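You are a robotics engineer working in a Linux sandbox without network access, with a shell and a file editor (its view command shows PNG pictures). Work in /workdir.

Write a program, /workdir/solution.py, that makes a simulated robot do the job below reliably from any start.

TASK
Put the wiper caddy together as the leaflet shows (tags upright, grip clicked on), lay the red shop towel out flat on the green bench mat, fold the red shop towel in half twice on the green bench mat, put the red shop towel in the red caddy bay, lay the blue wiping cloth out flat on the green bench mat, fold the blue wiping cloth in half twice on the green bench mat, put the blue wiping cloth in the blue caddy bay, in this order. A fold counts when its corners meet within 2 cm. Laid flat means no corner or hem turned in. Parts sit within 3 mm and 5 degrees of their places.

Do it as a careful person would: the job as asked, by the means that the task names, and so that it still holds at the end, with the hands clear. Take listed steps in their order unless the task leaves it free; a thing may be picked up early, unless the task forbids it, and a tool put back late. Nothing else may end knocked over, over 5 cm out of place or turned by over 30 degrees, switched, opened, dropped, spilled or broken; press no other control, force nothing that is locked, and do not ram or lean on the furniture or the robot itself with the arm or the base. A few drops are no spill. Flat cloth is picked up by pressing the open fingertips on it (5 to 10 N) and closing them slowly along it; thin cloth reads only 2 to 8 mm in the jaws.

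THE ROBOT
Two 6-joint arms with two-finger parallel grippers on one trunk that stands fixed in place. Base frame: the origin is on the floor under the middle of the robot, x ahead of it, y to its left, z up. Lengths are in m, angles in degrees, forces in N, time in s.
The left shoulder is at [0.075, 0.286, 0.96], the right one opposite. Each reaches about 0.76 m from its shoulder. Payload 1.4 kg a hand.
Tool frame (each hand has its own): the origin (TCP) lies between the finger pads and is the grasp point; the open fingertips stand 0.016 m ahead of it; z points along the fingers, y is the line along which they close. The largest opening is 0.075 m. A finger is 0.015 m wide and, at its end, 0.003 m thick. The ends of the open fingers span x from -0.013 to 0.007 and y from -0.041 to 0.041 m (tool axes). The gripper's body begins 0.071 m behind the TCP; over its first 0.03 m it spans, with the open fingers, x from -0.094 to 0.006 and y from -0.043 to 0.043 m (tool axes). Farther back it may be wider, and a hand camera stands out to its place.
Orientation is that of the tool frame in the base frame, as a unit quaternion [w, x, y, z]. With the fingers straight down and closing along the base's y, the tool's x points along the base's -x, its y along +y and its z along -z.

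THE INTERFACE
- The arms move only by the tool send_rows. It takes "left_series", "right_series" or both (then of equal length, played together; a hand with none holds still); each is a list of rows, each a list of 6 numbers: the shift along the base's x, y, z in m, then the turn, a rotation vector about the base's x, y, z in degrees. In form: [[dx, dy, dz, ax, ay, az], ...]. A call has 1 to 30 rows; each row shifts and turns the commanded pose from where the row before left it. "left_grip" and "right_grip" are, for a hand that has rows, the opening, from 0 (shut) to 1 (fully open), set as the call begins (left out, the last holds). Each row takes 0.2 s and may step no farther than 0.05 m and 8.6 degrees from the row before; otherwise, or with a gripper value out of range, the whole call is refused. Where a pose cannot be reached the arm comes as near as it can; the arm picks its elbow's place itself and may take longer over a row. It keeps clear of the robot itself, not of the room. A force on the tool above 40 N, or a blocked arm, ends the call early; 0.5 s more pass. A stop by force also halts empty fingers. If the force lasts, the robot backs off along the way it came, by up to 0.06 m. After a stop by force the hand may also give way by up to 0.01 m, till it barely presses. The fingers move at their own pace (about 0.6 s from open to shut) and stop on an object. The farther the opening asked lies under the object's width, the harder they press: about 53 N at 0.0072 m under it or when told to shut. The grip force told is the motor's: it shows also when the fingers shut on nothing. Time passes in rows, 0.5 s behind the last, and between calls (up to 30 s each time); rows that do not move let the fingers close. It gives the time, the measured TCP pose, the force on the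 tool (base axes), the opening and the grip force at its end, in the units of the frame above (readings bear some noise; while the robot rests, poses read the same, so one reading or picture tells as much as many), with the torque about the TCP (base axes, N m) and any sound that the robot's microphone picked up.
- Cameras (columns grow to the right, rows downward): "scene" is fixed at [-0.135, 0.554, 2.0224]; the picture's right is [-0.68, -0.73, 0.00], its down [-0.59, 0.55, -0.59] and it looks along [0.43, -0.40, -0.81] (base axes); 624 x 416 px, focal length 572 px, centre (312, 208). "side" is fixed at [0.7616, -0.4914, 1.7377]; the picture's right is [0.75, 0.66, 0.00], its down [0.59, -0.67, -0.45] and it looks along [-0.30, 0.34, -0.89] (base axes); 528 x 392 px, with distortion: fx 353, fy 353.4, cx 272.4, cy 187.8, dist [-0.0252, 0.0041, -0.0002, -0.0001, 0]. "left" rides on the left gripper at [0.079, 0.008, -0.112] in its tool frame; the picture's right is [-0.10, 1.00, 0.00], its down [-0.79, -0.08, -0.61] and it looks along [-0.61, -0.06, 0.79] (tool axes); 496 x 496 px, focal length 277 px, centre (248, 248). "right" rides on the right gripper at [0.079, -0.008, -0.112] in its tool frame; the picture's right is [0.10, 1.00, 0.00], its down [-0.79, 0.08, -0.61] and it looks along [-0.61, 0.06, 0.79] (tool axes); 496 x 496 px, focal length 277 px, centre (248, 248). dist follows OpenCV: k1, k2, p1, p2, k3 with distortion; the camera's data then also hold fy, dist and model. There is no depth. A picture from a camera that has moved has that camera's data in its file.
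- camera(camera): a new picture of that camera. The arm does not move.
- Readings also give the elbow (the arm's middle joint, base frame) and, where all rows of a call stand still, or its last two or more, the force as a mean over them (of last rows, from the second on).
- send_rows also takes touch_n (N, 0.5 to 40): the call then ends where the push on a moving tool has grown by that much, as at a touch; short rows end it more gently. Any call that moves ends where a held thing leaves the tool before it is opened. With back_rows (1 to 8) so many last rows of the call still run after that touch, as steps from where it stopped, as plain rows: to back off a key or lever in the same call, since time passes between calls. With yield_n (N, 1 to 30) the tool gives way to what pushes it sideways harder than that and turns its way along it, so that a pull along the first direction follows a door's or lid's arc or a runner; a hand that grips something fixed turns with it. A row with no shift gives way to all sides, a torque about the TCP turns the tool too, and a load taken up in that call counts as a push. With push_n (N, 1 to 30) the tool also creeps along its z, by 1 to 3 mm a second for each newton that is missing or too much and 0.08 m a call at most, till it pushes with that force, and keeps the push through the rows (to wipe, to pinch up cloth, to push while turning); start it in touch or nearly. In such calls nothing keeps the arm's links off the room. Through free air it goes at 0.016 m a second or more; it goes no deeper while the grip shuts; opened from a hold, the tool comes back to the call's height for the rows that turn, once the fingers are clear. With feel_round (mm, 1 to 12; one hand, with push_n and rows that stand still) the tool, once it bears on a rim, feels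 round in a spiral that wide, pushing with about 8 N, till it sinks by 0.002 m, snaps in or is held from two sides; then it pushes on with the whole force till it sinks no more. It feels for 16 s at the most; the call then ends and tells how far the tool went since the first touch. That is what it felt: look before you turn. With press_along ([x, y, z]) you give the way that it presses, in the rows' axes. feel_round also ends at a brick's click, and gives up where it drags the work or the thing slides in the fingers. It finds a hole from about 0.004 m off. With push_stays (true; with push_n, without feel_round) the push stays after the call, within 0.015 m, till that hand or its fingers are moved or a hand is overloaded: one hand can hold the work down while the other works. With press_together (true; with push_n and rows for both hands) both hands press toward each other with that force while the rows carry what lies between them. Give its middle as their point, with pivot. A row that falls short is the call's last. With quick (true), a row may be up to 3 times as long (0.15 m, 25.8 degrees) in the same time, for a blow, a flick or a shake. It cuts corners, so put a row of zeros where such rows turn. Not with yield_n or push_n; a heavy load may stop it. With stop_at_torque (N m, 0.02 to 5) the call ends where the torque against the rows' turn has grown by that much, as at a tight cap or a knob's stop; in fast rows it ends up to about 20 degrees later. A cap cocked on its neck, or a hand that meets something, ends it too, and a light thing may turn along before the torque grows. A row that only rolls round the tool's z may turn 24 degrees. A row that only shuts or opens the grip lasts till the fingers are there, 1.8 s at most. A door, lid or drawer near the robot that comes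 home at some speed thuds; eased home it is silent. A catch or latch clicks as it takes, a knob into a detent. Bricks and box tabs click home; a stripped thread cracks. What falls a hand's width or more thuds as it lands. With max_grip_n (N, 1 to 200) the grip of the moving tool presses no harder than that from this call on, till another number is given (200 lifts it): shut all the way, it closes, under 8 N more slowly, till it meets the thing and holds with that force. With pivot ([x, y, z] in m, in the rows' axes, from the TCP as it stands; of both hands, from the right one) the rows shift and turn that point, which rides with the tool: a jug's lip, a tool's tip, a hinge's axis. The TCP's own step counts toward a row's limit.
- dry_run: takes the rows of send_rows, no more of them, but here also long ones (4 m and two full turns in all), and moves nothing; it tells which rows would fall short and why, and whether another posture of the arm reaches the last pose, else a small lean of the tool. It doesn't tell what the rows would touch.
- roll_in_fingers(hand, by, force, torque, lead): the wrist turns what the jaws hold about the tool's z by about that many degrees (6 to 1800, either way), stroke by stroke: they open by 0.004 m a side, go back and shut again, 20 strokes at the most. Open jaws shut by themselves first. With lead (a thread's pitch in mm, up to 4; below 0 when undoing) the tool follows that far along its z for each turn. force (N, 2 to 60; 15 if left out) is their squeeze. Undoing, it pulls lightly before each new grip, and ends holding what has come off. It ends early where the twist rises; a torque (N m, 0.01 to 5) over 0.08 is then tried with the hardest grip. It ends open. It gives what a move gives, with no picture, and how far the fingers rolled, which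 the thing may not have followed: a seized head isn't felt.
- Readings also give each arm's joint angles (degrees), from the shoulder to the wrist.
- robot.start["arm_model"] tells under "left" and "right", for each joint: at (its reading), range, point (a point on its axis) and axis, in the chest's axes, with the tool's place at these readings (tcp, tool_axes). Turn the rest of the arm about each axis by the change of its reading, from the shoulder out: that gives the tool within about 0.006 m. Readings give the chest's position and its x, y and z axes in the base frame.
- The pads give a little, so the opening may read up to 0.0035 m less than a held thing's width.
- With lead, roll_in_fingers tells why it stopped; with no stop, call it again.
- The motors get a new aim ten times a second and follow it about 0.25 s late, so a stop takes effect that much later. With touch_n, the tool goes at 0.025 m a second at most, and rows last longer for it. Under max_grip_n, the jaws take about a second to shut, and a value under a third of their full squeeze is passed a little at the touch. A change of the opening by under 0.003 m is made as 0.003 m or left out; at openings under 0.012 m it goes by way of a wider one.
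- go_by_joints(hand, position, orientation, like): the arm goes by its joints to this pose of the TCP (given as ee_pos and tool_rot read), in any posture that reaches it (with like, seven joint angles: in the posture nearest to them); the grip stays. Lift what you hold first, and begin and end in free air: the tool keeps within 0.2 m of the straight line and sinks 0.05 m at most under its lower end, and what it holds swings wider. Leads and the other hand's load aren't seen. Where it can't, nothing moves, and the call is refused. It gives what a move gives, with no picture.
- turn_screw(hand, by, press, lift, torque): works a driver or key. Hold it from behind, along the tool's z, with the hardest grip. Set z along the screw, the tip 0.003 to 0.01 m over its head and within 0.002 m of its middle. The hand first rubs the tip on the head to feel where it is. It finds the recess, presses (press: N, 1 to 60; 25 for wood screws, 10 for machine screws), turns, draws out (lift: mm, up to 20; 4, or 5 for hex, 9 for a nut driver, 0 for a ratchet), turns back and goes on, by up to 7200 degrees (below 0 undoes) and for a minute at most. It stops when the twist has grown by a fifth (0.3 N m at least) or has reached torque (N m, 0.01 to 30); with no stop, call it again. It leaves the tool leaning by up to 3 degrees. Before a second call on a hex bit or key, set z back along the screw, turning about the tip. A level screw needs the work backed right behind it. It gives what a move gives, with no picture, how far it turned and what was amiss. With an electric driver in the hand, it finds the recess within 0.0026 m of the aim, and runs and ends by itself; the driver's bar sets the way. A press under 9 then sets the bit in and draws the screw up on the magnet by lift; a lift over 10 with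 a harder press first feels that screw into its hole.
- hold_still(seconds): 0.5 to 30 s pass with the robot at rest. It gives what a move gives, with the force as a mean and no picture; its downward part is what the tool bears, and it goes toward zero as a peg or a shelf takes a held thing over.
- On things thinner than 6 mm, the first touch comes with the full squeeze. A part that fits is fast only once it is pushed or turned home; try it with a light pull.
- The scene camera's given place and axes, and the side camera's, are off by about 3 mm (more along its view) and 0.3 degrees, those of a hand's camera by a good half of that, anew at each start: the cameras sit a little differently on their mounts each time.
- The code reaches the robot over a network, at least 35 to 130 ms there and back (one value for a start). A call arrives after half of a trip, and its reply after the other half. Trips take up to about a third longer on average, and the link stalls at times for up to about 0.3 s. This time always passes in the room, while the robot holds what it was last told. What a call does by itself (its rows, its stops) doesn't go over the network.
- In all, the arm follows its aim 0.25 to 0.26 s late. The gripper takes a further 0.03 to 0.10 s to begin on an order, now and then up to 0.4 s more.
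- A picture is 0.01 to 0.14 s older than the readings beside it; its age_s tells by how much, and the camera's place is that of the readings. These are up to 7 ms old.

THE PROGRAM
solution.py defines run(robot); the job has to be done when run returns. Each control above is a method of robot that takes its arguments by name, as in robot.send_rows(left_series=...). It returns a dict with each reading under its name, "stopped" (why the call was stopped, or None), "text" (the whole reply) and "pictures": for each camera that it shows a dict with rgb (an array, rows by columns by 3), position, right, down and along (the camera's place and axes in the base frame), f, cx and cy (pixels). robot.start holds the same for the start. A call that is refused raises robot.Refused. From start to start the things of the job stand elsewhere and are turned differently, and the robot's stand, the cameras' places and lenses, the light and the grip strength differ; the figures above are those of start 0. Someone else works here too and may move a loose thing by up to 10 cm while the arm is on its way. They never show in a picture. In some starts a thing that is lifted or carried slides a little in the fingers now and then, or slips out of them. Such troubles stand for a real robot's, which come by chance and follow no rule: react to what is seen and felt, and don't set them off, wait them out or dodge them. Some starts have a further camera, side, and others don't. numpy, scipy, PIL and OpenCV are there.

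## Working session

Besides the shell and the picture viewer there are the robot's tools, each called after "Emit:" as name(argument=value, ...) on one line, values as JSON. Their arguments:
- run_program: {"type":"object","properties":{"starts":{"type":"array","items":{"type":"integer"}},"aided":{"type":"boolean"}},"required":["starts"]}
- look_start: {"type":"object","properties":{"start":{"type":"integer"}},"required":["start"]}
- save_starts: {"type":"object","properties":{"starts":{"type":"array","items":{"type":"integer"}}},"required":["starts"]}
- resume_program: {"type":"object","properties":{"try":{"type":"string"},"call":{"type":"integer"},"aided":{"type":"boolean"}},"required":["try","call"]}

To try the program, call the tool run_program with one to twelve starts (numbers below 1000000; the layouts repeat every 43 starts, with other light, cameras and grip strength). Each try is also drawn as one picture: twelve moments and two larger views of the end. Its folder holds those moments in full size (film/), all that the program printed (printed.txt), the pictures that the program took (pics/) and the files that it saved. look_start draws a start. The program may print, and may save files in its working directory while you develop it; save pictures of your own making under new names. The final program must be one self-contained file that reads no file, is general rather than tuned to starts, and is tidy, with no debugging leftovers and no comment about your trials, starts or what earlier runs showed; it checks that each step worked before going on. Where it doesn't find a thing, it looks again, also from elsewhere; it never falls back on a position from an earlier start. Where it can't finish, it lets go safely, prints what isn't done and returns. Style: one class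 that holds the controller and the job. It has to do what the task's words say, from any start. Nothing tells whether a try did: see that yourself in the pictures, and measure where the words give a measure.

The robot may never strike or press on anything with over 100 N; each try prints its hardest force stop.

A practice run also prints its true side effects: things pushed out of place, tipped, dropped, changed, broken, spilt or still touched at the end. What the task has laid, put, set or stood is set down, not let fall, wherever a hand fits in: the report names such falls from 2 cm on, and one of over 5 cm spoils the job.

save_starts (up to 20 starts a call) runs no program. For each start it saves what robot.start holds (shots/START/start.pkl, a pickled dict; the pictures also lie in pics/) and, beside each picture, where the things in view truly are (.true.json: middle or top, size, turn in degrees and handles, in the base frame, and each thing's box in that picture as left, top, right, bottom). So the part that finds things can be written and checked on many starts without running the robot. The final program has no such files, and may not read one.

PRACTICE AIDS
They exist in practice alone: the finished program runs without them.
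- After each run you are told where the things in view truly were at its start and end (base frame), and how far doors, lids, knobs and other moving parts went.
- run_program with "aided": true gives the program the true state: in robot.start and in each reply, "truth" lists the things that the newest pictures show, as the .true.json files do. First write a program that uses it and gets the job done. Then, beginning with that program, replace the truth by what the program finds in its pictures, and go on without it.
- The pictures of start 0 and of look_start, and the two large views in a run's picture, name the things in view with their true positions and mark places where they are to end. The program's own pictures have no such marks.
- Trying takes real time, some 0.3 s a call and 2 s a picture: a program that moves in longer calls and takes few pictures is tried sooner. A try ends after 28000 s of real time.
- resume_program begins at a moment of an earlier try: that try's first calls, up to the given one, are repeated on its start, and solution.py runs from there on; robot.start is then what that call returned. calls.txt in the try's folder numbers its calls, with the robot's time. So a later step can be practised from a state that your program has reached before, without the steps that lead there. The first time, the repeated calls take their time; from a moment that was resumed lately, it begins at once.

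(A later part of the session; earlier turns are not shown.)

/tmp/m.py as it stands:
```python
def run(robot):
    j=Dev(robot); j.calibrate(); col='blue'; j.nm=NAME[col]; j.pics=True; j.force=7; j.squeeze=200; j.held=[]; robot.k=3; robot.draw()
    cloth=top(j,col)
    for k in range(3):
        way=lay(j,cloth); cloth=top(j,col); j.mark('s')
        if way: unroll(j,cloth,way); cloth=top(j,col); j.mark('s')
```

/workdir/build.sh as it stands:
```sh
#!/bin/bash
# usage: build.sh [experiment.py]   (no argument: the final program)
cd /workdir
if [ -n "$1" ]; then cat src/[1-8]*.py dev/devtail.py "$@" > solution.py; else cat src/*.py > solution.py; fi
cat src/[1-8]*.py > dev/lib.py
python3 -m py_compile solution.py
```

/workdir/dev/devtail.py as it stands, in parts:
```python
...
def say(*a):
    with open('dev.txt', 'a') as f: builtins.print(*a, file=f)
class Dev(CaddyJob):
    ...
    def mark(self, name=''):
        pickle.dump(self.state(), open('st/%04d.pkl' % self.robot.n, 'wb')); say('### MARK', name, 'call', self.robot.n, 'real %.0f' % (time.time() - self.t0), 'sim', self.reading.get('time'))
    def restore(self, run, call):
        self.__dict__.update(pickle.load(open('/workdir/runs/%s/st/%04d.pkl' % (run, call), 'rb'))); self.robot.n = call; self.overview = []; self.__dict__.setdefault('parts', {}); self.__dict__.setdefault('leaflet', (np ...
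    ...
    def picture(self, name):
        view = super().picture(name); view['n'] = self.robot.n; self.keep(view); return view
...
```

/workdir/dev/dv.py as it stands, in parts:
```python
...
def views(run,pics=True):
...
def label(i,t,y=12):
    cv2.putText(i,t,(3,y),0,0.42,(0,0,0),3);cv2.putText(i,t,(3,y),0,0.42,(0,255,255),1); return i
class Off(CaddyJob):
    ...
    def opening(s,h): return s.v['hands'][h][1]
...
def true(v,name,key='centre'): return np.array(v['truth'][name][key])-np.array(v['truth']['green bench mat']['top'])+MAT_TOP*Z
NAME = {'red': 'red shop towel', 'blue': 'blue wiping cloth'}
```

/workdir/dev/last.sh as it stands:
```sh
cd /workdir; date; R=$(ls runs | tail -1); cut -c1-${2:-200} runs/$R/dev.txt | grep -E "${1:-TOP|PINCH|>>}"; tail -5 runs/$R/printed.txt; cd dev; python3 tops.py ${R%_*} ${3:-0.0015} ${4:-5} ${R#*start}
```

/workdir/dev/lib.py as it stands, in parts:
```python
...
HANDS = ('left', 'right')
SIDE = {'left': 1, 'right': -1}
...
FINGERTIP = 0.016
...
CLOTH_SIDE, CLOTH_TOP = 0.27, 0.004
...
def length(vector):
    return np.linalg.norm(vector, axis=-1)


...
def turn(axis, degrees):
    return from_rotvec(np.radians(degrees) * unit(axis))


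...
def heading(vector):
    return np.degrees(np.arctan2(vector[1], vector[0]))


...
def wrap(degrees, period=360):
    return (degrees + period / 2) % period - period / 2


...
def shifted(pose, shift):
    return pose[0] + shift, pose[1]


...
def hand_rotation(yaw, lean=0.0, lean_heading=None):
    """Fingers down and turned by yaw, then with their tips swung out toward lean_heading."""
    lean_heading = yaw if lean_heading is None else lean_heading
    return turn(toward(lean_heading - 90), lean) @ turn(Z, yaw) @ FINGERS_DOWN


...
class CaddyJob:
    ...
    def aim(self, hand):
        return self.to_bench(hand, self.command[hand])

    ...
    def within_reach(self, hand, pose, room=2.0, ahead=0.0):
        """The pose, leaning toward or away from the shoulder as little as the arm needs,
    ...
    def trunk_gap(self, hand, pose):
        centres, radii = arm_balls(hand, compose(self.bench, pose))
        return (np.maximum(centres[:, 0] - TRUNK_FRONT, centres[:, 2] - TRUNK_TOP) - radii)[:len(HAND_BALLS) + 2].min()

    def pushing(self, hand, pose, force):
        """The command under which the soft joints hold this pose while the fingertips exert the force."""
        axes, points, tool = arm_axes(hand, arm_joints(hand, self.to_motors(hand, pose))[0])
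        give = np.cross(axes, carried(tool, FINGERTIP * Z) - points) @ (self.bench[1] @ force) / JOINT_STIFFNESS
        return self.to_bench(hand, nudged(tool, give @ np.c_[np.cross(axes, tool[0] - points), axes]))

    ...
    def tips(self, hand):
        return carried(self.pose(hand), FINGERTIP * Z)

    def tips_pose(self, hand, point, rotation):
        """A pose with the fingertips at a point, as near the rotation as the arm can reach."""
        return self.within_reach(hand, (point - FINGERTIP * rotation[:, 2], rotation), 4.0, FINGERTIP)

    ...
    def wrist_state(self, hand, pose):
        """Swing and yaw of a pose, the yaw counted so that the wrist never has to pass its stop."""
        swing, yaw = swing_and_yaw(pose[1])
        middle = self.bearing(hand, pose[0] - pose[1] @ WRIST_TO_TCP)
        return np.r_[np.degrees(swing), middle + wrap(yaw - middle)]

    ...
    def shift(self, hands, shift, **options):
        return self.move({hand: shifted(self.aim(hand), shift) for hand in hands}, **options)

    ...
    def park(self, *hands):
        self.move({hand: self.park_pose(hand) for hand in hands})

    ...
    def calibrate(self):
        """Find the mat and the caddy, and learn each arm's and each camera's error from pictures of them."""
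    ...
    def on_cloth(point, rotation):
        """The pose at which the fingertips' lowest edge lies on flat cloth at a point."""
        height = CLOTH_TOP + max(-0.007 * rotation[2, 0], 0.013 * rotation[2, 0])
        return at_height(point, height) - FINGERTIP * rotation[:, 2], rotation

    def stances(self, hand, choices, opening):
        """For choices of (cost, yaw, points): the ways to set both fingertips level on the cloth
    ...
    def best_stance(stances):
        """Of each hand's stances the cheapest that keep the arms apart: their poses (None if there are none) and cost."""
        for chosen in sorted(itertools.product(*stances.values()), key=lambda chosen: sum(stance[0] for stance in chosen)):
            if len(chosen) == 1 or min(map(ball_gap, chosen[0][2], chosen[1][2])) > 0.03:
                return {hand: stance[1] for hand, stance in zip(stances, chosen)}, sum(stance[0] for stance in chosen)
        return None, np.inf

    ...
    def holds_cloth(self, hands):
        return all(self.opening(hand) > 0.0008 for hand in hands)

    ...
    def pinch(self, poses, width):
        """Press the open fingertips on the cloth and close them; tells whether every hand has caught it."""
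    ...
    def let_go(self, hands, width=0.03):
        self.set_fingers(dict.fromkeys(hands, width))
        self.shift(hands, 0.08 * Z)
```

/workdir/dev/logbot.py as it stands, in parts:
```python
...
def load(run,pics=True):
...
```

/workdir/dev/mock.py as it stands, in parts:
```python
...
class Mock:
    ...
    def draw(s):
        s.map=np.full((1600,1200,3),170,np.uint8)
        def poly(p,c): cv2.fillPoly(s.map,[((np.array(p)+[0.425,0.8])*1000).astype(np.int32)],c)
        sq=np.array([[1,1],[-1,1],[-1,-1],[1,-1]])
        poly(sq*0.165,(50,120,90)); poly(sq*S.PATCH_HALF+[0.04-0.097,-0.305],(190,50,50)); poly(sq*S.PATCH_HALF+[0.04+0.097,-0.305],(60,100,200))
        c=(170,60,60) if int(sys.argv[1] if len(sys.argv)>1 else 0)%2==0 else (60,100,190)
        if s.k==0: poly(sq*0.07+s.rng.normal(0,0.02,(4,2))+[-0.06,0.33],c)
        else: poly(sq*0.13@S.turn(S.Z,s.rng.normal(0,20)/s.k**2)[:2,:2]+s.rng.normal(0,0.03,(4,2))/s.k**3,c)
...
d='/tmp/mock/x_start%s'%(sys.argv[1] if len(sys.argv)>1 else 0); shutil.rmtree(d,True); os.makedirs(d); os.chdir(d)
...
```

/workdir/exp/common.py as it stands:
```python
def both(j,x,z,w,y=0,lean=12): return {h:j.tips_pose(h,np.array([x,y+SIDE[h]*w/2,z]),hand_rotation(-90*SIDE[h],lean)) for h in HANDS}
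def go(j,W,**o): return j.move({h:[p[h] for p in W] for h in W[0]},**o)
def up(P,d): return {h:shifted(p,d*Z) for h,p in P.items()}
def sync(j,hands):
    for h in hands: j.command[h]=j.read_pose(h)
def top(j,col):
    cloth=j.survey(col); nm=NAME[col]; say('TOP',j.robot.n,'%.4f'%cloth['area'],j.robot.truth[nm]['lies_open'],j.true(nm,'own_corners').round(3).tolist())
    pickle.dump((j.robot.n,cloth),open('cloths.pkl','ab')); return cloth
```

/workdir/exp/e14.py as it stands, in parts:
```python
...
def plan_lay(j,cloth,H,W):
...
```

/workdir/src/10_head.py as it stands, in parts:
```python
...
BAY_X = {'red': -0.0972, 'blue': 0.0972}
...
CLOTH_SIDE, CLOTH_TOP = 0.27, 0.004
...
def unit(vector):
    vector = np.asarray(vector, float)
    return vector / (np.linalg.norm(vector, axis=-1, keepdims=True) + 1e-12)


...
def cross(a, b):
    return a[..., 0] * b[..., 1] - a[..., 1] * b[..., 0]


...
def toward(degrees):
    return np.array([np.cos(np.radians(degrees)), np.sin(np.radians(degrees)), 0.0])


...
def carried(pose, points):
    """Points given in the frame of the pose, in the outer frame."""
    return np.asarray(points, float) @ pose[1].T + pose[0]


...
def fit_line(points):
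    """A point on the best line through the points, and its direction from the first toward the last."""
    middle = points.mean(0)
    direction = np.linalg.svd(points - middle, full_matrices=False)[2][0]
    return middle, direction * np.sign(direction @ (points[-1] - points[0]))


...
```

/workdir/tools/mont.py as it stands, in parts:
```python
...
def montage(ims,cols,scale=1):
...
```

View /workdir/v/a.png

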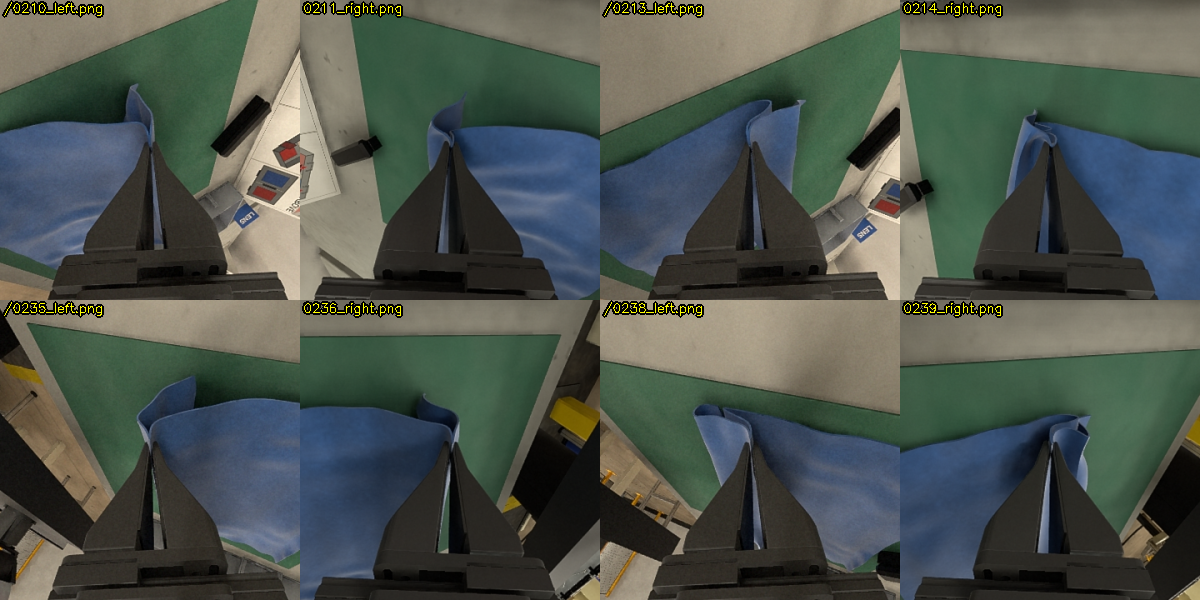

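```bash
cd /workdir; cat > exp/e15.py <<'E'
def lay_s(j,cloth,H=0.014,W=0.036,roll=15,force=4.0,sweep=0.014,over=0.012):
    best=plan_lay(j,cloth,H,W)
    if best is None: say('NO PAIR'); return None
    _,P,way=best
    pickle.dump((j.robot.n,P),open('plans.pkl','ab'))
    ok=j.pinch(P,W); say('PINCH2',ok,[j.opening(h) for h in HANDS],H,way)
    if not ok:
        j.shift(HANDS,-0.022*Z,speed=0.06); j.let_go(HANDS,W); return False
    line=j.tips('left')-j.tips('right'); w=min(length(line),0.3); rot=wrap(90-heading(line))
    yaws={h:np.clip(j.wrist_state(h,P[h])[3]+rot,-28*SIDE[h]-85,-28*SIDE[h]+85) for h in HANDS}
    x0=np.clip(0.40-j.bench[0][0],-0.018,0.018)
    def one(h,x,z,w,roll,op):
        p=np.array([x0+x*way,0.01+SIDE[h]*w/2+max(0,length(line)-0.25)/2,0])
        for lean in range((16 if h=='left' else 6) if abs(yaws[h])>60 and yaws[h]*SIDE[h]<0 else 0,-31,-5):
            R=turn(Y,-roll*way)@hand_rotation(yaws[h],lean); out=R[:,1]*np.sign(R[0,1]*way)*op/2
            pose=j.within_reach(h,shifted(j.on_cloth(p,R),z*Z-out),2.0,FINGERTIP)
            if j.trunk_gap(h,pose)>0.03: break
        return shifted(pose,trail[h])
    def B(x,z,roll=0,op=0): return {h:one(h,x,z,w,roll,op) for h in HANDS}
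    def F(b,mu): return {h:j.pushing(h,p,force*(mu*way*X-Z)) for h,p in b.items()}
    L=CLOTH_SIDE-W-H; trail={h:np.zeros(3) for h in HANDS}
    go(j,[{h:shifted(j.aim(h),0.08*Z) for h in HANDS},B(-0.08,L+0.07)])
    trail={h:(j.aim(h)[0]-j.pose(h)[0])*[1,0,1] for h in HANDS}
    for k in range(5):
        w+=0.025; go(j,[B(-0.08,L+0.07)],speed=0.1); got=length(j.tips('left')-j.tips('right')); say('WIDTH',w,got)
        if w-got>0.015 or w>0.3: break
    w=got+0.012
    xt=-CLOTH_SIDE/2+L-0.45*(H+0.01)-over; xe=xt-sweep
    go(j,[B(-0.17,L+0.06),B(-0.17,L+0.015),B(-0.125,L-0.02),B(xt-0.025,H+0.025,roll),B(xt,H+0.008,roll)],speed=0.18)
    trail={h:(j.aim(h)[0]-j.pose(h)[0])*[1,0,1] for h in HANDS}
    def shot(t):
        say('HANG',t,j.true(j.nm,'own_corners').round(3).tolist())
        if j.pics:
            for h in HANDS: j.picture(h)
    shot('air')
    go(j,[B(xe,0.002,roll),F(B(xe,0,0),0),F(B(xe,0,-15,0.005),0)],speed=0.04,spin=25)
    shot('down')
    if not j.holds_cloth(HANDS): say('LOST')
    end=CLOTH_SIDE/2-H
    go(j,[F(B(xe+0.04,0,-7,0.064),0.7),F(B(end,0,-6,0.064),0.7)],speed=0.04,openings=dict.fromkeys(HANDS,0.06))
    shot('drawn'); say('LAG',[(B(end,0,-6,0.064)[h][0]-trail[h]-j.pose(h)[0]).round(3) for h in HANDS],[j.wrist_state(h,j.pose(h)).round() for h in HANDS])
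    go(j,[{h:shifted(j.pose(h),z*Z) for h in HANDS} for z in (0.015,0.08)],speed=0.12)
    j.held=[np.array([way*0.11,s*0.12]) for s in (1,-1)]
    return way
E
cat > exp/r.py <<'E'
def run(robot):
    j=Dev(robot); j.restore('016_start11',199); col='blue'; j.nm=NAME[col]; j.pics=True
    cloth=top(j,col)
    for k in range(3):
        way=lay_s(j,cloth); cloth=top(j,col); j.mark('s')
E
sed -i 's/way=lay(j,cloth)/way=lay_s(j,cloth)/; /unroll/d' /tmp/m.py
cat > dev/hands.py <<'E'
"""hands.py run cols size: the low hand pictures"""
from dv import *
V=views(sys.argv[1],False); S=int(sys.argv[3]); ims=[]; lo,hi=(int(sys.argv[4]),int(sys.argv[5])) if len(sys.argv)>4 else (0,9999)
for n,v in V.items():
    if 'tool' in v and v['tool'][0][2]<0.2 and lo<=n<=hi:
        im=cv2.imread('/workdir/runs/%s/im/%04d_%s.png'%(sys.argv[1],n,v['name'])); r=int(sys.argv[6]) if len(sys.argv)>6 else 90
        ims.append(label(cv2.resize(im[215-r:215+r,248-r:248+r],(S,S),interpolation=cv2.INTER_CUBIC),'%d %s'%(n,v['name'])))
cv2.imwrite('/workdir/v/b.png',montage(ims,int(sys.argv[2])))
E
./build.sh exp/common.py exp/e14.py exp/e15.py /tmp/m.py && python3 dev/mock.py 1 && grep -E "LAG|PINCH|NO PAIR" /tmp/mock/x_start1/dev.txt | cut -c1-250; ./build.sh exp/common.py exp/e14.py exp/e15.py exp/r.py
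```

```text
ok sim 118 real 10
PINCH2 True [0.0015, 0.0015] 0.014 -1.0
LAG [array([ 0.033, -0.011,  0.013]), array([0.028, 0.01 , 0.011])] [array([-14.,   1.,   0., -90.]), array([ 4.,  0., -0., 90.])]
PINCH2 True [0.0015, 0.0015] 0.014 1.0
LAG [array([-0.018, -0.001,  0.008]), array([-0.018, -0.002,  0.009])] [array([-16.,   2.,   0., -90.]), array([ 7.,  2., -0., 90.])]
PINCH2 True [0.0015, 0.0015] 0.014 -1.0
LAG [array([ 0.033, -0.011,  0.013]), array([0.028, 0.01 , 0.011])] [array([-14.,   1.,   0., -90.]), array([ 4.,  0., -0., 90.])]
```

Emit:
resume_program(try="016_start11", call=199, aided=true)

```text
start 11: the program ran to its end; ended at 407 s after 61 calls; force stops 0; side effects: none; picture: runs/024_start11/film.png
truly, at the start (base frame, m): divider middle [0.337, -0.658, 0.788], turned -2.0 degrees; red tag middle [0.47, -0.605, 0.781], turned 0.0 degrees; blue tag middle [0.666, -0.546, 0.781], turned 14.0 degrees; carry grip middle [0.558, -0.149, 0.754], turned 38.0 degrees; red shop towel middle [0.29, 0.139, 0.758], its own corners [[0.323, 0.156, 0.741], [0.377, 0.097, 0.752], [0.219, 0.121, 0.741], [0.235, 0.208, 0.741]], 25% lying open; green bench mat top [0.375, -0.15, 0.742], turned -90.0 degrees; red caddy bay top [0.318, -0.455, 0.744], turned -90.0 degrees; blue wiping cloth middle [0.537, 0.19, 0.759], its own corners [[0.464, 0.213, 0.741], [0.496, 0.116, 0.742], [0.506, 0.188, 0.773], [0.559, 0.326, 0.741]], 30% lying open; blue caddy bay top [0.512, -0.455, 0.744], turned -90.0 degrees; divider stand middle [0.337, -0.658, 0.753], turned -2.0 degrees; wiper caddy middle [0.415, -0.451, 0.765], turned -90.0 degrees; first tag stand middle [0.47, -0.605, 0.753], turned 0.0 degrees
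truly, at the end (base frame, m): divider middle [0.337, -0.658, 0.788], turned -2.0 degrees; red tag middle [0.47, -0.605, 0.781], turned 0.0 degrees; blue tag middle [0.666, -0.546, 0.781], turned 14.0 degrees; carry grip middle [0.558, -0.149, 0.754], turned 38.0 degrees; red shop towel middle [0.29, 0.139, 0.758], its own corners [[0.323, 0.156, 0.741], [0.377, 0.097, 0.752], [0.219, 0.121, 0.741], [0.235, 0.208, 0.741]], 25% lying open; green bench mat top [0.375, -0.15, 0.742], turned -90.0 degrees; red caddy bay top [0.315, -0.464, 0.744], turned -88.0 degrees; blue wiping cloth middle [0.374, -0.132, 0.745], its own corners [[0.246, 0.011, 0.743], [0.247, -0.264, 0.752], [0.445, -0.269, 0.743], [0.517, -0.003, 0.749]], 92% lying open; blue caddy bay top [0.509, -0.458, 0.744], turned -88.0 degrees; wiper caddy middle [0.412, -0.457, 0.765], turned -88.0 degrees
```

```bash
cd /workdir; bash dev/last.sh "TOP|PINCH|>>|HANG|LOST|LAG" 170 0.0015 4; cd dev; python3 hands.py 024_start11 6 200; python3 -c "
import cv2,numpy as np
cv2.imwrite('/workdir/v/a.png',np.vstack([cv2.imread('/workdir/v/a.png'),cv2.imread('/workdir/v/b.png')]))"
```

```text
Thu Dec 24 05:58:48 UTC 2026
TOP 202 0.0598 0.8 [[-0.114, 0.136, 0.004], [-0.137, -0.125, 0.007], [0.093, -0.157, 0.009], [0.105, 0.112, 0.02]]
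PINCH2 True [0.0023, 0.0025] 0.014 1.0
HANG air [[-0.143, 0.13, 0.003], [-0.115, -0.128, 0.015], [0.092, -0.128, 0.02], [0.097, 0.141, 0.023]]
HANG down [[-0.143, 0.13, 0.003], [-0.115, -0.128, 0.015], [0.088, -0.129, 0.002], [0.093, 0.139, 0.003]]
HANG drawn [[-0.13, 0.133, 0.003], [-0.101, -0.138, 0.014], [0.132, -0.126, 0.003], [0.145, 0.143, 0.009]]
LAG [array([-0.011,  0.005, -0.   ]), array([-0.01 , -0.001,  0.004])] [array([-18.,   2.,   0., -90.]), array([ 6.,  4., -0., 91.])]
TOP 221 0.0687 0.91 [[-0.13, 0.133, 0.003], [-0.101, -0.138, 0.014], [0.132, -0.126, 0.003], [0.143, 0.143, 0.011]]
PINCH2 True [0.002, 0.0021] 0.014 -1.0
HANG air [[-0.053, 0.144, 0.018], [-0.062, -0.121, 0.012], [0.182, -0.127, 0.006], [0.18, 0.136, 0.01]]
HANG down [[-0.041, 0.145, 0.012], [-0.057, -0.123, 0.01], [0.182, -0.128, 0.006], [0.18, 0.136, 0.01]]
HANG drawn [[-0.116, 0.15, 0.005], [-0.119, -0.127, 0.011], [0.155, -0.128, 0.008], [0.155, 0.137, 0.015]]
LAG [array([ 0.002,  0.006, -0.001]), array([ 0.007, -0.001,  0.   ])] [array([-17.,  -6.,   0., -92.]), array([ 6., -5.,  0., 90.])]
TOP 240 0.0757 0.98 [[-0.116, 0.149, 0.004], [-0.12, -0.125, 0.013], [0.154, -0.128, 0.008], [0.154, 0.137, 0.015]]
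PINCH2 True [0.002, 0.002] 0.014 1.0
HANG air [[-0.152, 0.146, 0.004], [-0.123, -0.121, 0.008], [0.084, -0.129, 0.013], [0.09, 0.145, 0.025]]
HANG down [[-0.151, 0.145, 0.004], [-0.123, -0.121, 0.008], [0.073, -0.13, 0.002], [0.088, 0.144, 0.003]]
HANG drawn [[-0.135, 0.158, 0.003], [-0.126, -0.117, 0.011], [0.07, -0.12, 0.003], [0.143, 0.148, 0.005]]
LAG [array([ 0.002,  0.005, -0.001]), array([ 0.009, -0.005,  0.001])] [array([-18.,   5.,   0., -90.]), array([ 7.,  9., -0., 90.])]
TOP 260 0.0698 0.92 [[-0.129, 0.161, 0.003], [-0.128, -0.114, 0.012], [0.07, -0.119, 0.003], [0.142, 0.147, 0.009]]
```

View /workdir/v/a.png

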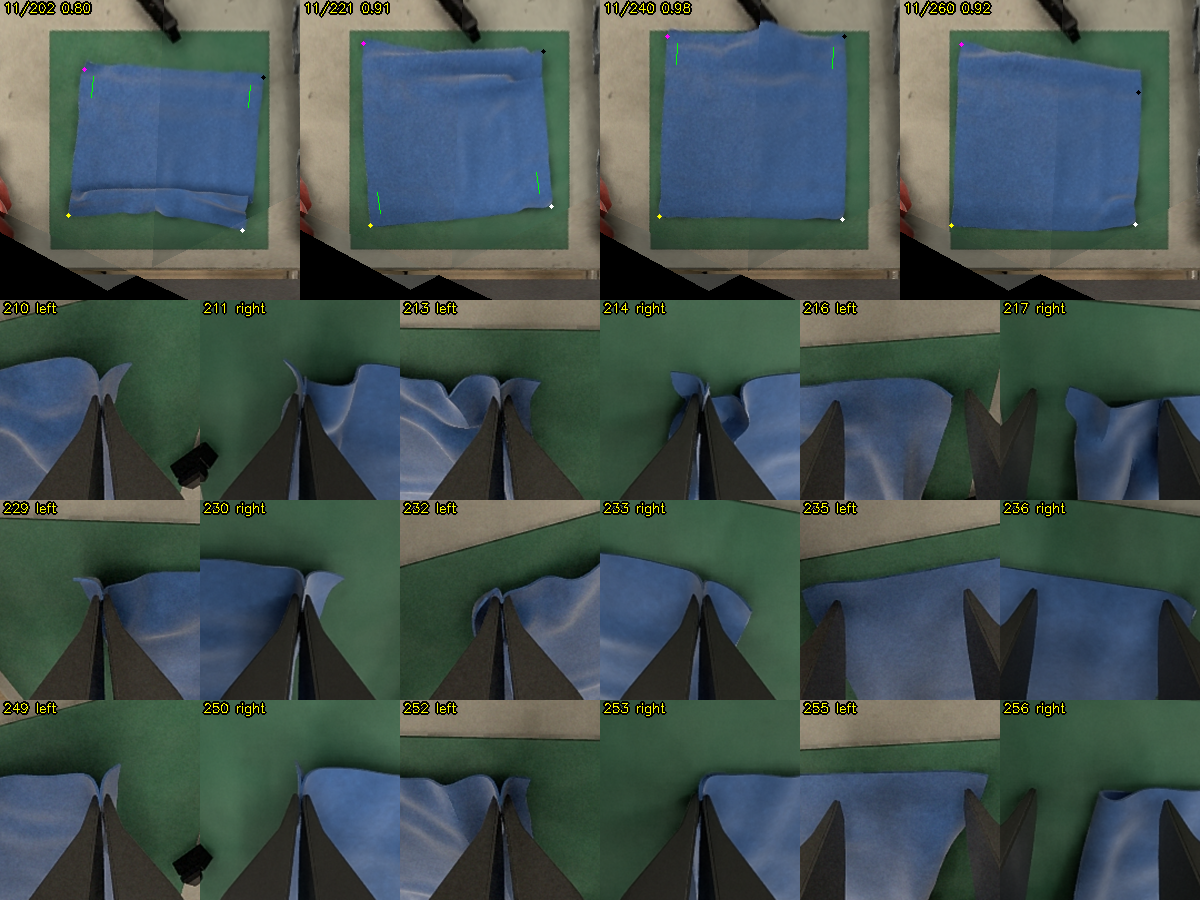

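```bash
cd /workdir; cat >> src/10_head.py <<'E'


def cloth_corners(cloth):
    """The corners of the four-sided figure that best fits a cloth's outline: far left, near left, near right, far right."""
    outline = cloth['outline']
    yaw = wrap(cv2.minAreaRect(outline.astype(np.float32))[2], 90)
    tips = [(outline @ toward(yaw + 45 + 90 * k)[:2]).argmax() for k in range(4)]
    lines = []
    for first, last in zip(np.roll(tips, 1), tips):
        side = np.roll(outline, -first, 0)[:max((last - first) % len(outline), 12)]
        lines.append(fit_line(side[len(side) // 12:-(len(side) // 12)]))
    return np.array([a + along * cross(b - a, across) / max(cross(along, across), 0.1)
                     for (a, along), (b, across) in zip(lines, lines[1:] + lines[:1])])
E
cat > exp/e16.py <<'E'
def C(j,t): 
    c=j.true(j.nm,'own_corners'); say('HANG',t,c.round(3).tolist(),np.sort(length(c[:,None]-c[None])[np.triu_indices(4,1)]*1000).round())
def shot(j,t,hands=HANDS):
    for h in hands: j.picture(h)
    C(j,t)
def sides(cloth):
    c=cloth_corners(cloth); return (length(c-np.roll(c,-1,0))*1000).round(1)
def fold1(j,cloth,way=-1,W=0.036,roll=35):
    c=cloth_corners(cloth); l,r=(c[0]+c[1])/2,(c[2]+c[3])/2; u=unit(r-l); T={'left':l+0.017*u,'right':r-0.017*u}
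    P,cost=j.best_stance({h:j.stances(h,[(0,heading(SIDE[h]*u),[T[h]])],W) for h in HANDS}); P={h:p[0] for h,p in P.items()}
    pickle.dump((j.robot.n,P),open('plans.pkl','ab'))
    ok=j.pinch(P,W); say('PINCHA',ok,[j.opening(h) for h in HANDS]); got=length(j.tips('left')-j.tips('right')); w=got+0.012
    def one(h,x,z,w,roll):
        for lean in range(18 if h=='left' else 4,-31,-5):
            pose=j.within_reach(h,shifted(j.on_cloth([x,0.015+SIDE[h]*w/2],turn(Y,roll*way)@hand_rotation(-90*SIDE[h],lean)),z*Z),2.0,FINGERTIP)
            if j.trunk_gap(h,pose)>0.02: break
        return shifted(pose,trail[h])
    def B(s,z,roll=0): return {h:one(h,end+s*way,z,w,roll) for h in HANDS}
    L=(CLOTH_SIDE-W)/2; end=0.405-j.bench[0][0]; trail={h:np.zeros(3) for h in HANDS}
    go(j,[{h:shifted(j.aim(h),0.11*Z) for h in HANDS},B(-L-0.045,L+0.02)],speed=0.12); shot(j,'up')
    trail={h:(j.aim(h)[0]-j.pose(h)[0])*[1,0,1] for h in HANDS}
    go(j,[B(-L-0.04,L+0.006),B(-L+0.01,L-0.015),B(-0.03,0.03,roll),B(0,0.006,roll)],speed=0.1); shot(j,'down')
    w=got; go(j,[B(0,0.009,roll)],openings=dict.fromkeys(HANDS,0.016),rest=1)
    go(j,[B(0.02,0.025,roll),B(0.02,0.1,roll/2)],speed=0.1)
def fold2(j,cloth,W=0.05,force=8,roll=45):
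    c=cloth_corners(cloth); u=unit(c[0]+c[1]-c[2]-c[3]); h='right'; j.park('left'); j.force=force
    P={h:j.stances(h,[(0,heading(u)-90,[c.mean(0)])],W)[0][1][0]}
    pickle.dump((j.robot.n-1,P),open('plans.pkl','ab'))
    ok=j.pinch(P,W); say('PINCHB',ok,j.opening(h),j.wrist_state(h,P[h]).round()); shot(j,'pinched',[h]); p=j.tips(h); L=(CLOTH_SIDE-W)/2
    lean=np.degrees(np.arccos(-P[h][1][2,2]))
    def B(y,z,roll=0): return {h:j.tips_pose(h,np.array([0.0,0.02+y,z+CLOTH_TOP]),turn(X,roll)@hand_rotation(0,lean))}
    go(j,[{h:shifted(j.aim(h),0.11*Z)},B(L+0.045,L+0.025)],speed=0.1); shot(j,'up',[h,'scene'])
    go(j,[B(L+0.04,L+0.006),B(L-0.01,L-0.015),B(0.03,0.03,roll),B(0,0.008,roll)],speed=0.1); shot(j,'down',[h])
    go(j,[B(0,0.012,roll)],openings={h:0.022},rest=1); go(j,[B(-0.03,0.03,roll),B(-0.03,0.1,roll/2)],speed=0.1)
def stow(j,cloth,W=0.05,force=8,roll=15):
    c=cloth_corners(cloth); u=unit(c[0]+c[1]-c[2]-c[3]); h='right'; j.park('left'); j.force=force
    P={h:j.stances(h,[(0,heading(u)-90,[(c[2]+c[3])/2+(W/2+0.008)*u])],W)[0][1][0]}
    pickle.dump((j.robot.n-1,P),open('plans.pkl','ab'))
    ok=j.pinch(P,W); say('PINCHC',ok,j.opening(h)); shot(j,'pinched',[h]); L=CLOTH_SIDE/2-W-0.008
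    def B(y,z,roll=0): return {h:j.tips_pose(h,carried(j.caddy,[BAY_X[cloth['colour']],y,z+0.006]),turn(X,roll)@hand_rotation(0,20))}
    go(j,[{h:shifted(j.aim(h),0.18*Z)},B(0.06,0.21)],speed=0.12); shot(j,'up',[h])
    go(j,[B(0.065,L+0.02),B(0.025,L-0.005),B(0.06-L,0.02,roll)],speed=0.08); shot(j,'down',[h])
    go(j,[B(0.06-L,0.02,roll)],openings={h:0.03},rest=1); go(j,[B(0.045-L,0.06,roll),B(0.045-L,0.2)],speed=0.1); shot(j,'end',[h])
E
cat > exp/r.py <<'E'
def run(robot):
    j=Dev(robot); j.restore('012_start7',132); col='blue'; j.nm=NAME[col]; j.pics=True; j.force=7; j.squeeze=200
    body(j,col)
def body(j,col):
    cloth=top(j,col); say('SIDES',sides(cloth)); fold1(j,cloth); cloth=top(j,col); say('SIDES',sides(cloth)); j.mark('f1')
    fold2(j,cloth); cloth=top(j,col); say('SIDES',sides(cloth)); C(j,'f2'); j.mark('f2'); stow(j,cloth); j.mark('end')
E
cat > /tmp/m.py <<'E'
def run(robot):
    j=Dev(robot); j.calibrate(); col='blue'; j.nm=NAME[col]; j.pics=True; j.force=7; j.squeeze=200; j.held=[]; robot.k=3; robot.draw(); body(j,col)
E
./build.sh exp/common.py exp/e16.py exp/r.py /tmp/m.py && python3 dev/mock.py 1 && grep -E "SIDES|PINCH|NO PAIR" /tmp/mock/x_start1/dev.txt | cut -c1-250; ./build.sh exp/common.py exp/e16.py exp/r.py; ls runs/012_start7/st; python3 -c "
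import pickle; d=pickle.load(open('runs/012_start7/st/0132.pkl','rb')); print(d.keys(), d['error']['left'].shape)"
```

```text
ok sim 103 real 8
SIDES [258.3 257.8 258.7 259.9]
PINCHA True [0.0015, 0.0015]
SIDES [260.2 260.2 260.2 260.5]
PINCHB True 0.0015 [ 0. -0.  0.  0.]
SIDES [259.7 259.9 260.  259.7]
PINCHC True 0.0015
0027.pkl
0046.pkl
0058.pkl
0077.pkl
0094.pkl
0113.pkl
0132.pkl
0151.pkl
0168.pkl
dict_keys(['bench', 'caddy', 'command', 'joints', 'play', 'error', 'doubt', 'mount_shift', 'mount', 'fixed', 'nm', 'force', 'squeeze', 'tense', 'f2']) (38,)
```

```bash
cd /workdir && ls && wc -l src/* exp/* dev/*.py && cat build.sh && cat exp/r.py exp/e16.py
```

```text
__pycache__
build.sh
dev
exp
pics
runs
shots
solution.py
src
start0
tools
v
   471 src/10_head.py
   104 src/15_parts.py
   390 src/20_core.py
   241 src/30_assembly.py
   122 src/40_cloth.py
     8 exp/common.py
    19 exp/e1.py
    17 exp/e10.py
     7 exp/e11.py
    32 exp/e12.py
    66 exp/e13.py
    72 exp/e14.py
    44 exp/e15.py
    43 exp/e16.py
    39 exp/e2.py
    10 exp/e3.py
    63 exp/e4.py
    16 exp/e5.py
    16 exp/e6.py
    62 exp/e7.py
    10 exp/e8.py
   103 exp/e9.py
     6 exp/r.py
    32 dev/base0.py
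     7 dev/crop.py
    46 dev/devtail.py
    36 dev/dv.py
     8 dev/hands.py
    34 dev/kin.py
  1328 dev/lib.py
    31 dev/logbot.py
    51 dev/mock.py
    18 dev/parts.py
    21 dev/rect.py
    21 dev/t1.py
    12 dev/t10.py
     6 dev/t11.py
     8 dev/t12.py
    25 dev/t13.py
     9 dev/t14.py
    17 dev/t15.py
    10 dev/t16.py
    13 dev/t17.py
    14 dev/t18.py
    16 dev/t19.py
    15 dev/t2.py
    15 dev/t20.py
    35 dev/t3.py
    26 dev/t4.py
    12 dev/t5.py
    35 dev/t6.py
    62 dev/t7.py
    69 dev/t8.py
    79 dev/t9.py
     9 dev/tips.py
    29 dev/tops.py
    41 dev/vis0.py
  4151 total
#!/bin/bash
# usage: build.sh [experiment.py]   (no argument: the final program)
cd /workdir
if [ -n "$1" ]; then cat src/[1-8]*.py dev/devtail.py "$@" > solution.py; else cat src/*.py > solution.py; fi
cat src/[1-8]*.py > dev/lib.py
python3 -m py_compile solution.py
def run(robot):
    j=Dev(robot); j.restore('012_start7',132); col='blue'; j.nm=NAME[col]; j.pics=True; j.force=7; j.squeeze=200
    body(j,col)
def body(j,col):
    cloth=top(j,col); say('SIDES',sides(cloth)); fold1(j,cloth); cloth=top(j,col); say('SIDES',sides(cloth)); j.mark('f1')
    fold2(j,cloth); cloth=top(j,col); say('SIDES',sides(cloth)); C(j,'f2'); j.mark('f2'); stow(j,cloth); j.mark('end')
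def C(j,t): 
    c=j.true(j.nm,'own_corners'); say('HANG',t,c.round(3).tolist(),np.sort(length(c[:,None]-c[None])[np.triu_indices(4,1)]*1000).round())
def shot(j,t,hands=HANDS):
    for h in hands: j.picture(h)
    C(j,t)
def sides(cloth):
    c=cloth_corners(cloth); return (length(c-np.roll(c,-1,0))*1000).round(1)
def fold1(j,cloth,way=-1,W=0.036,roll=35):
    c=cloth_corners(cloth); l,r=(c[0]+c[1])/2,(c[2]+c[3])/2; u=unit(r-l); T={'left':l+0.017*u,'right':r-0.017*u}
    P,cost=j.best_stance({h:j.stances(h,[(0,heading(SIDE[h]*u),[T[h]])],W) for h in HANDS}); P={h:p[0] for h,p in P.items()}
    pickle.dump((j.robot.n,P),open('plans.pkl','ab'))
    ok=j.pinch(P,W); say('PINCHA',ok,[j.opening(h) for h in HANDS]); got=length(j.tips('left')-j.tips('right')); w=got+0.012
    def one(h,x,z,w,roll):
        for lean in range(18 if h=='left' else 4,-31,-5):
            pose=j.within_reach(h,shifted(j.on_cloth([x,0.015+SIDE[h]*w/2],turn(Y,roll*way)@hand_rotation(-90*SIDE[h],lean)),z*Z),2.0,FINGERTIP)
            if j.trunk_gap(h,pose)>0.02: break
        return shifted(pose,trail[h])
    def B(s,z,roll=0): return {h:one(h,end+s*way,z,w,roll) for h in HANDS}
    L=(CLOTH_SIDE-W)/2; end=0.405-j.bench[0][0]; trail={h:np.zeros(3) for h in HANDS}
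    go(j,[{h:shifted(j.aim(h),0.11*Z) for h in HANDS},B(-L-0.045,L+0.02)],speed=0.12); shot(j,'up')
    trail={h:(j.aim(h)[0]-j.pose(h)[0])*[1,0,1] for h in HANDS}
    go(j,[B(-L-0.04,L+0.006),B(-L+0.01,L-0.015),B(-0.03,0.03,roll),B(0,0.006,roll)],speed=0.1); shot(j,'down')
    w=got; go(j,[B(0,0.009,roll)],openings=dict.fromkeys(HANDS,0.016),rest=1)
    go(j,[B(0.02,0.025,roll),B(0.02,0.1,roll/2)],speed=0.1)
def fold2(j,cloth,W=0.05,force=8,roll=45):
    c=cloth_corners(cloth); u=unit(c[0]+c[1]-c[2]-c[3]); h='right'; j.park('left'); j.force=force
    P={h:j.stances(h,[(0,heading(u)-90,[c.mean(0)])],W)[0][1][0]}
    pickle.dump((j.robot.n-1,P),open('plans.pkl','ab'))
    ok=j.pinch(P,W); say('PINCHB',ok,j.opening(h),j.wrist_state(h,P[h]).round()); shot(j,'pinched',[h]); p=j.tips(h); L=(CLOTH_SIDE-W)/2
    lean=np.degrees(np.arccos(-P[h][1][2,2]))
    def B(y,z,roll=0): return {h:j.tips_pose(h,np.array([0.0,0.02+y,z+CLOTH_TOP]),turn(X,roll)@hand_rotation(0,lean))}
    go(j,[{h:shifted(j.aim(h),0.11*Z)},B(L+0.045,L+0.025)],speed=0.1); shot(j,'up',[h,'scene'])
    go(j,[B(L+0.04,L+0.006),B(L-0.01,L-0.015),B(0.03,0.03,roll),B(0,0.008,roll)],speed=0.1); shot(j,'down',[h])
    go(j,[B(0,0.012,roll)],openings={h:0.022},rest=1); go(j,[B(-0.03,0.03,roll),B(-0.03,0.1,roll/2)],speed=0.1)
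def stow(j,cloth,W=0.05,force=8,roll=15):
    c=cloth_corners(cloth); u=unit(c[0]+c[1]-c[2]-c[3]); h='right'; j.park('left'); j.force=force
    P={h:j.stances(h,[(0,heading(u)-90,[(c[2]+c[3])/2+(W/2+0.008)*u])],W)[0][1][0]}
    pickle.dump((j.robot.n-1,P),open('plans.pkl','ab'))
    ok=j.pinch(P,W); say('PINCHC',ok,j.opening(h)); shot(j,'pinched',[h]); L=CLOTH_SIDE/2-W-0.008
    def B(y,z,roll=0): return {h:j.tips_pose(h,carried(j.caddy,[BAY_X[cloth['colour']],y,z+0.006]),turn(X,roll)@hand_rotation(0,20))}
    go(j,[{h:shifted(j.aim(h),0.18*Z)},B(0.06,0.21)],speed=0.12); shot(j,'up',[h])
    go(j,[B(0.065,L+0.02),B(0.025,L-0.005),B(0.06-L,0.02,roll)],speed=0.08); shot(j,'down',[h])
    go(j,[B(0.06-L,0.02,roll)],openings={h:0.03},rest=1); go(j,[B(0.045-L,0.06,roll),B(0.045-L,0.2)],speed=0.1); shot(j,'end',[h])
```

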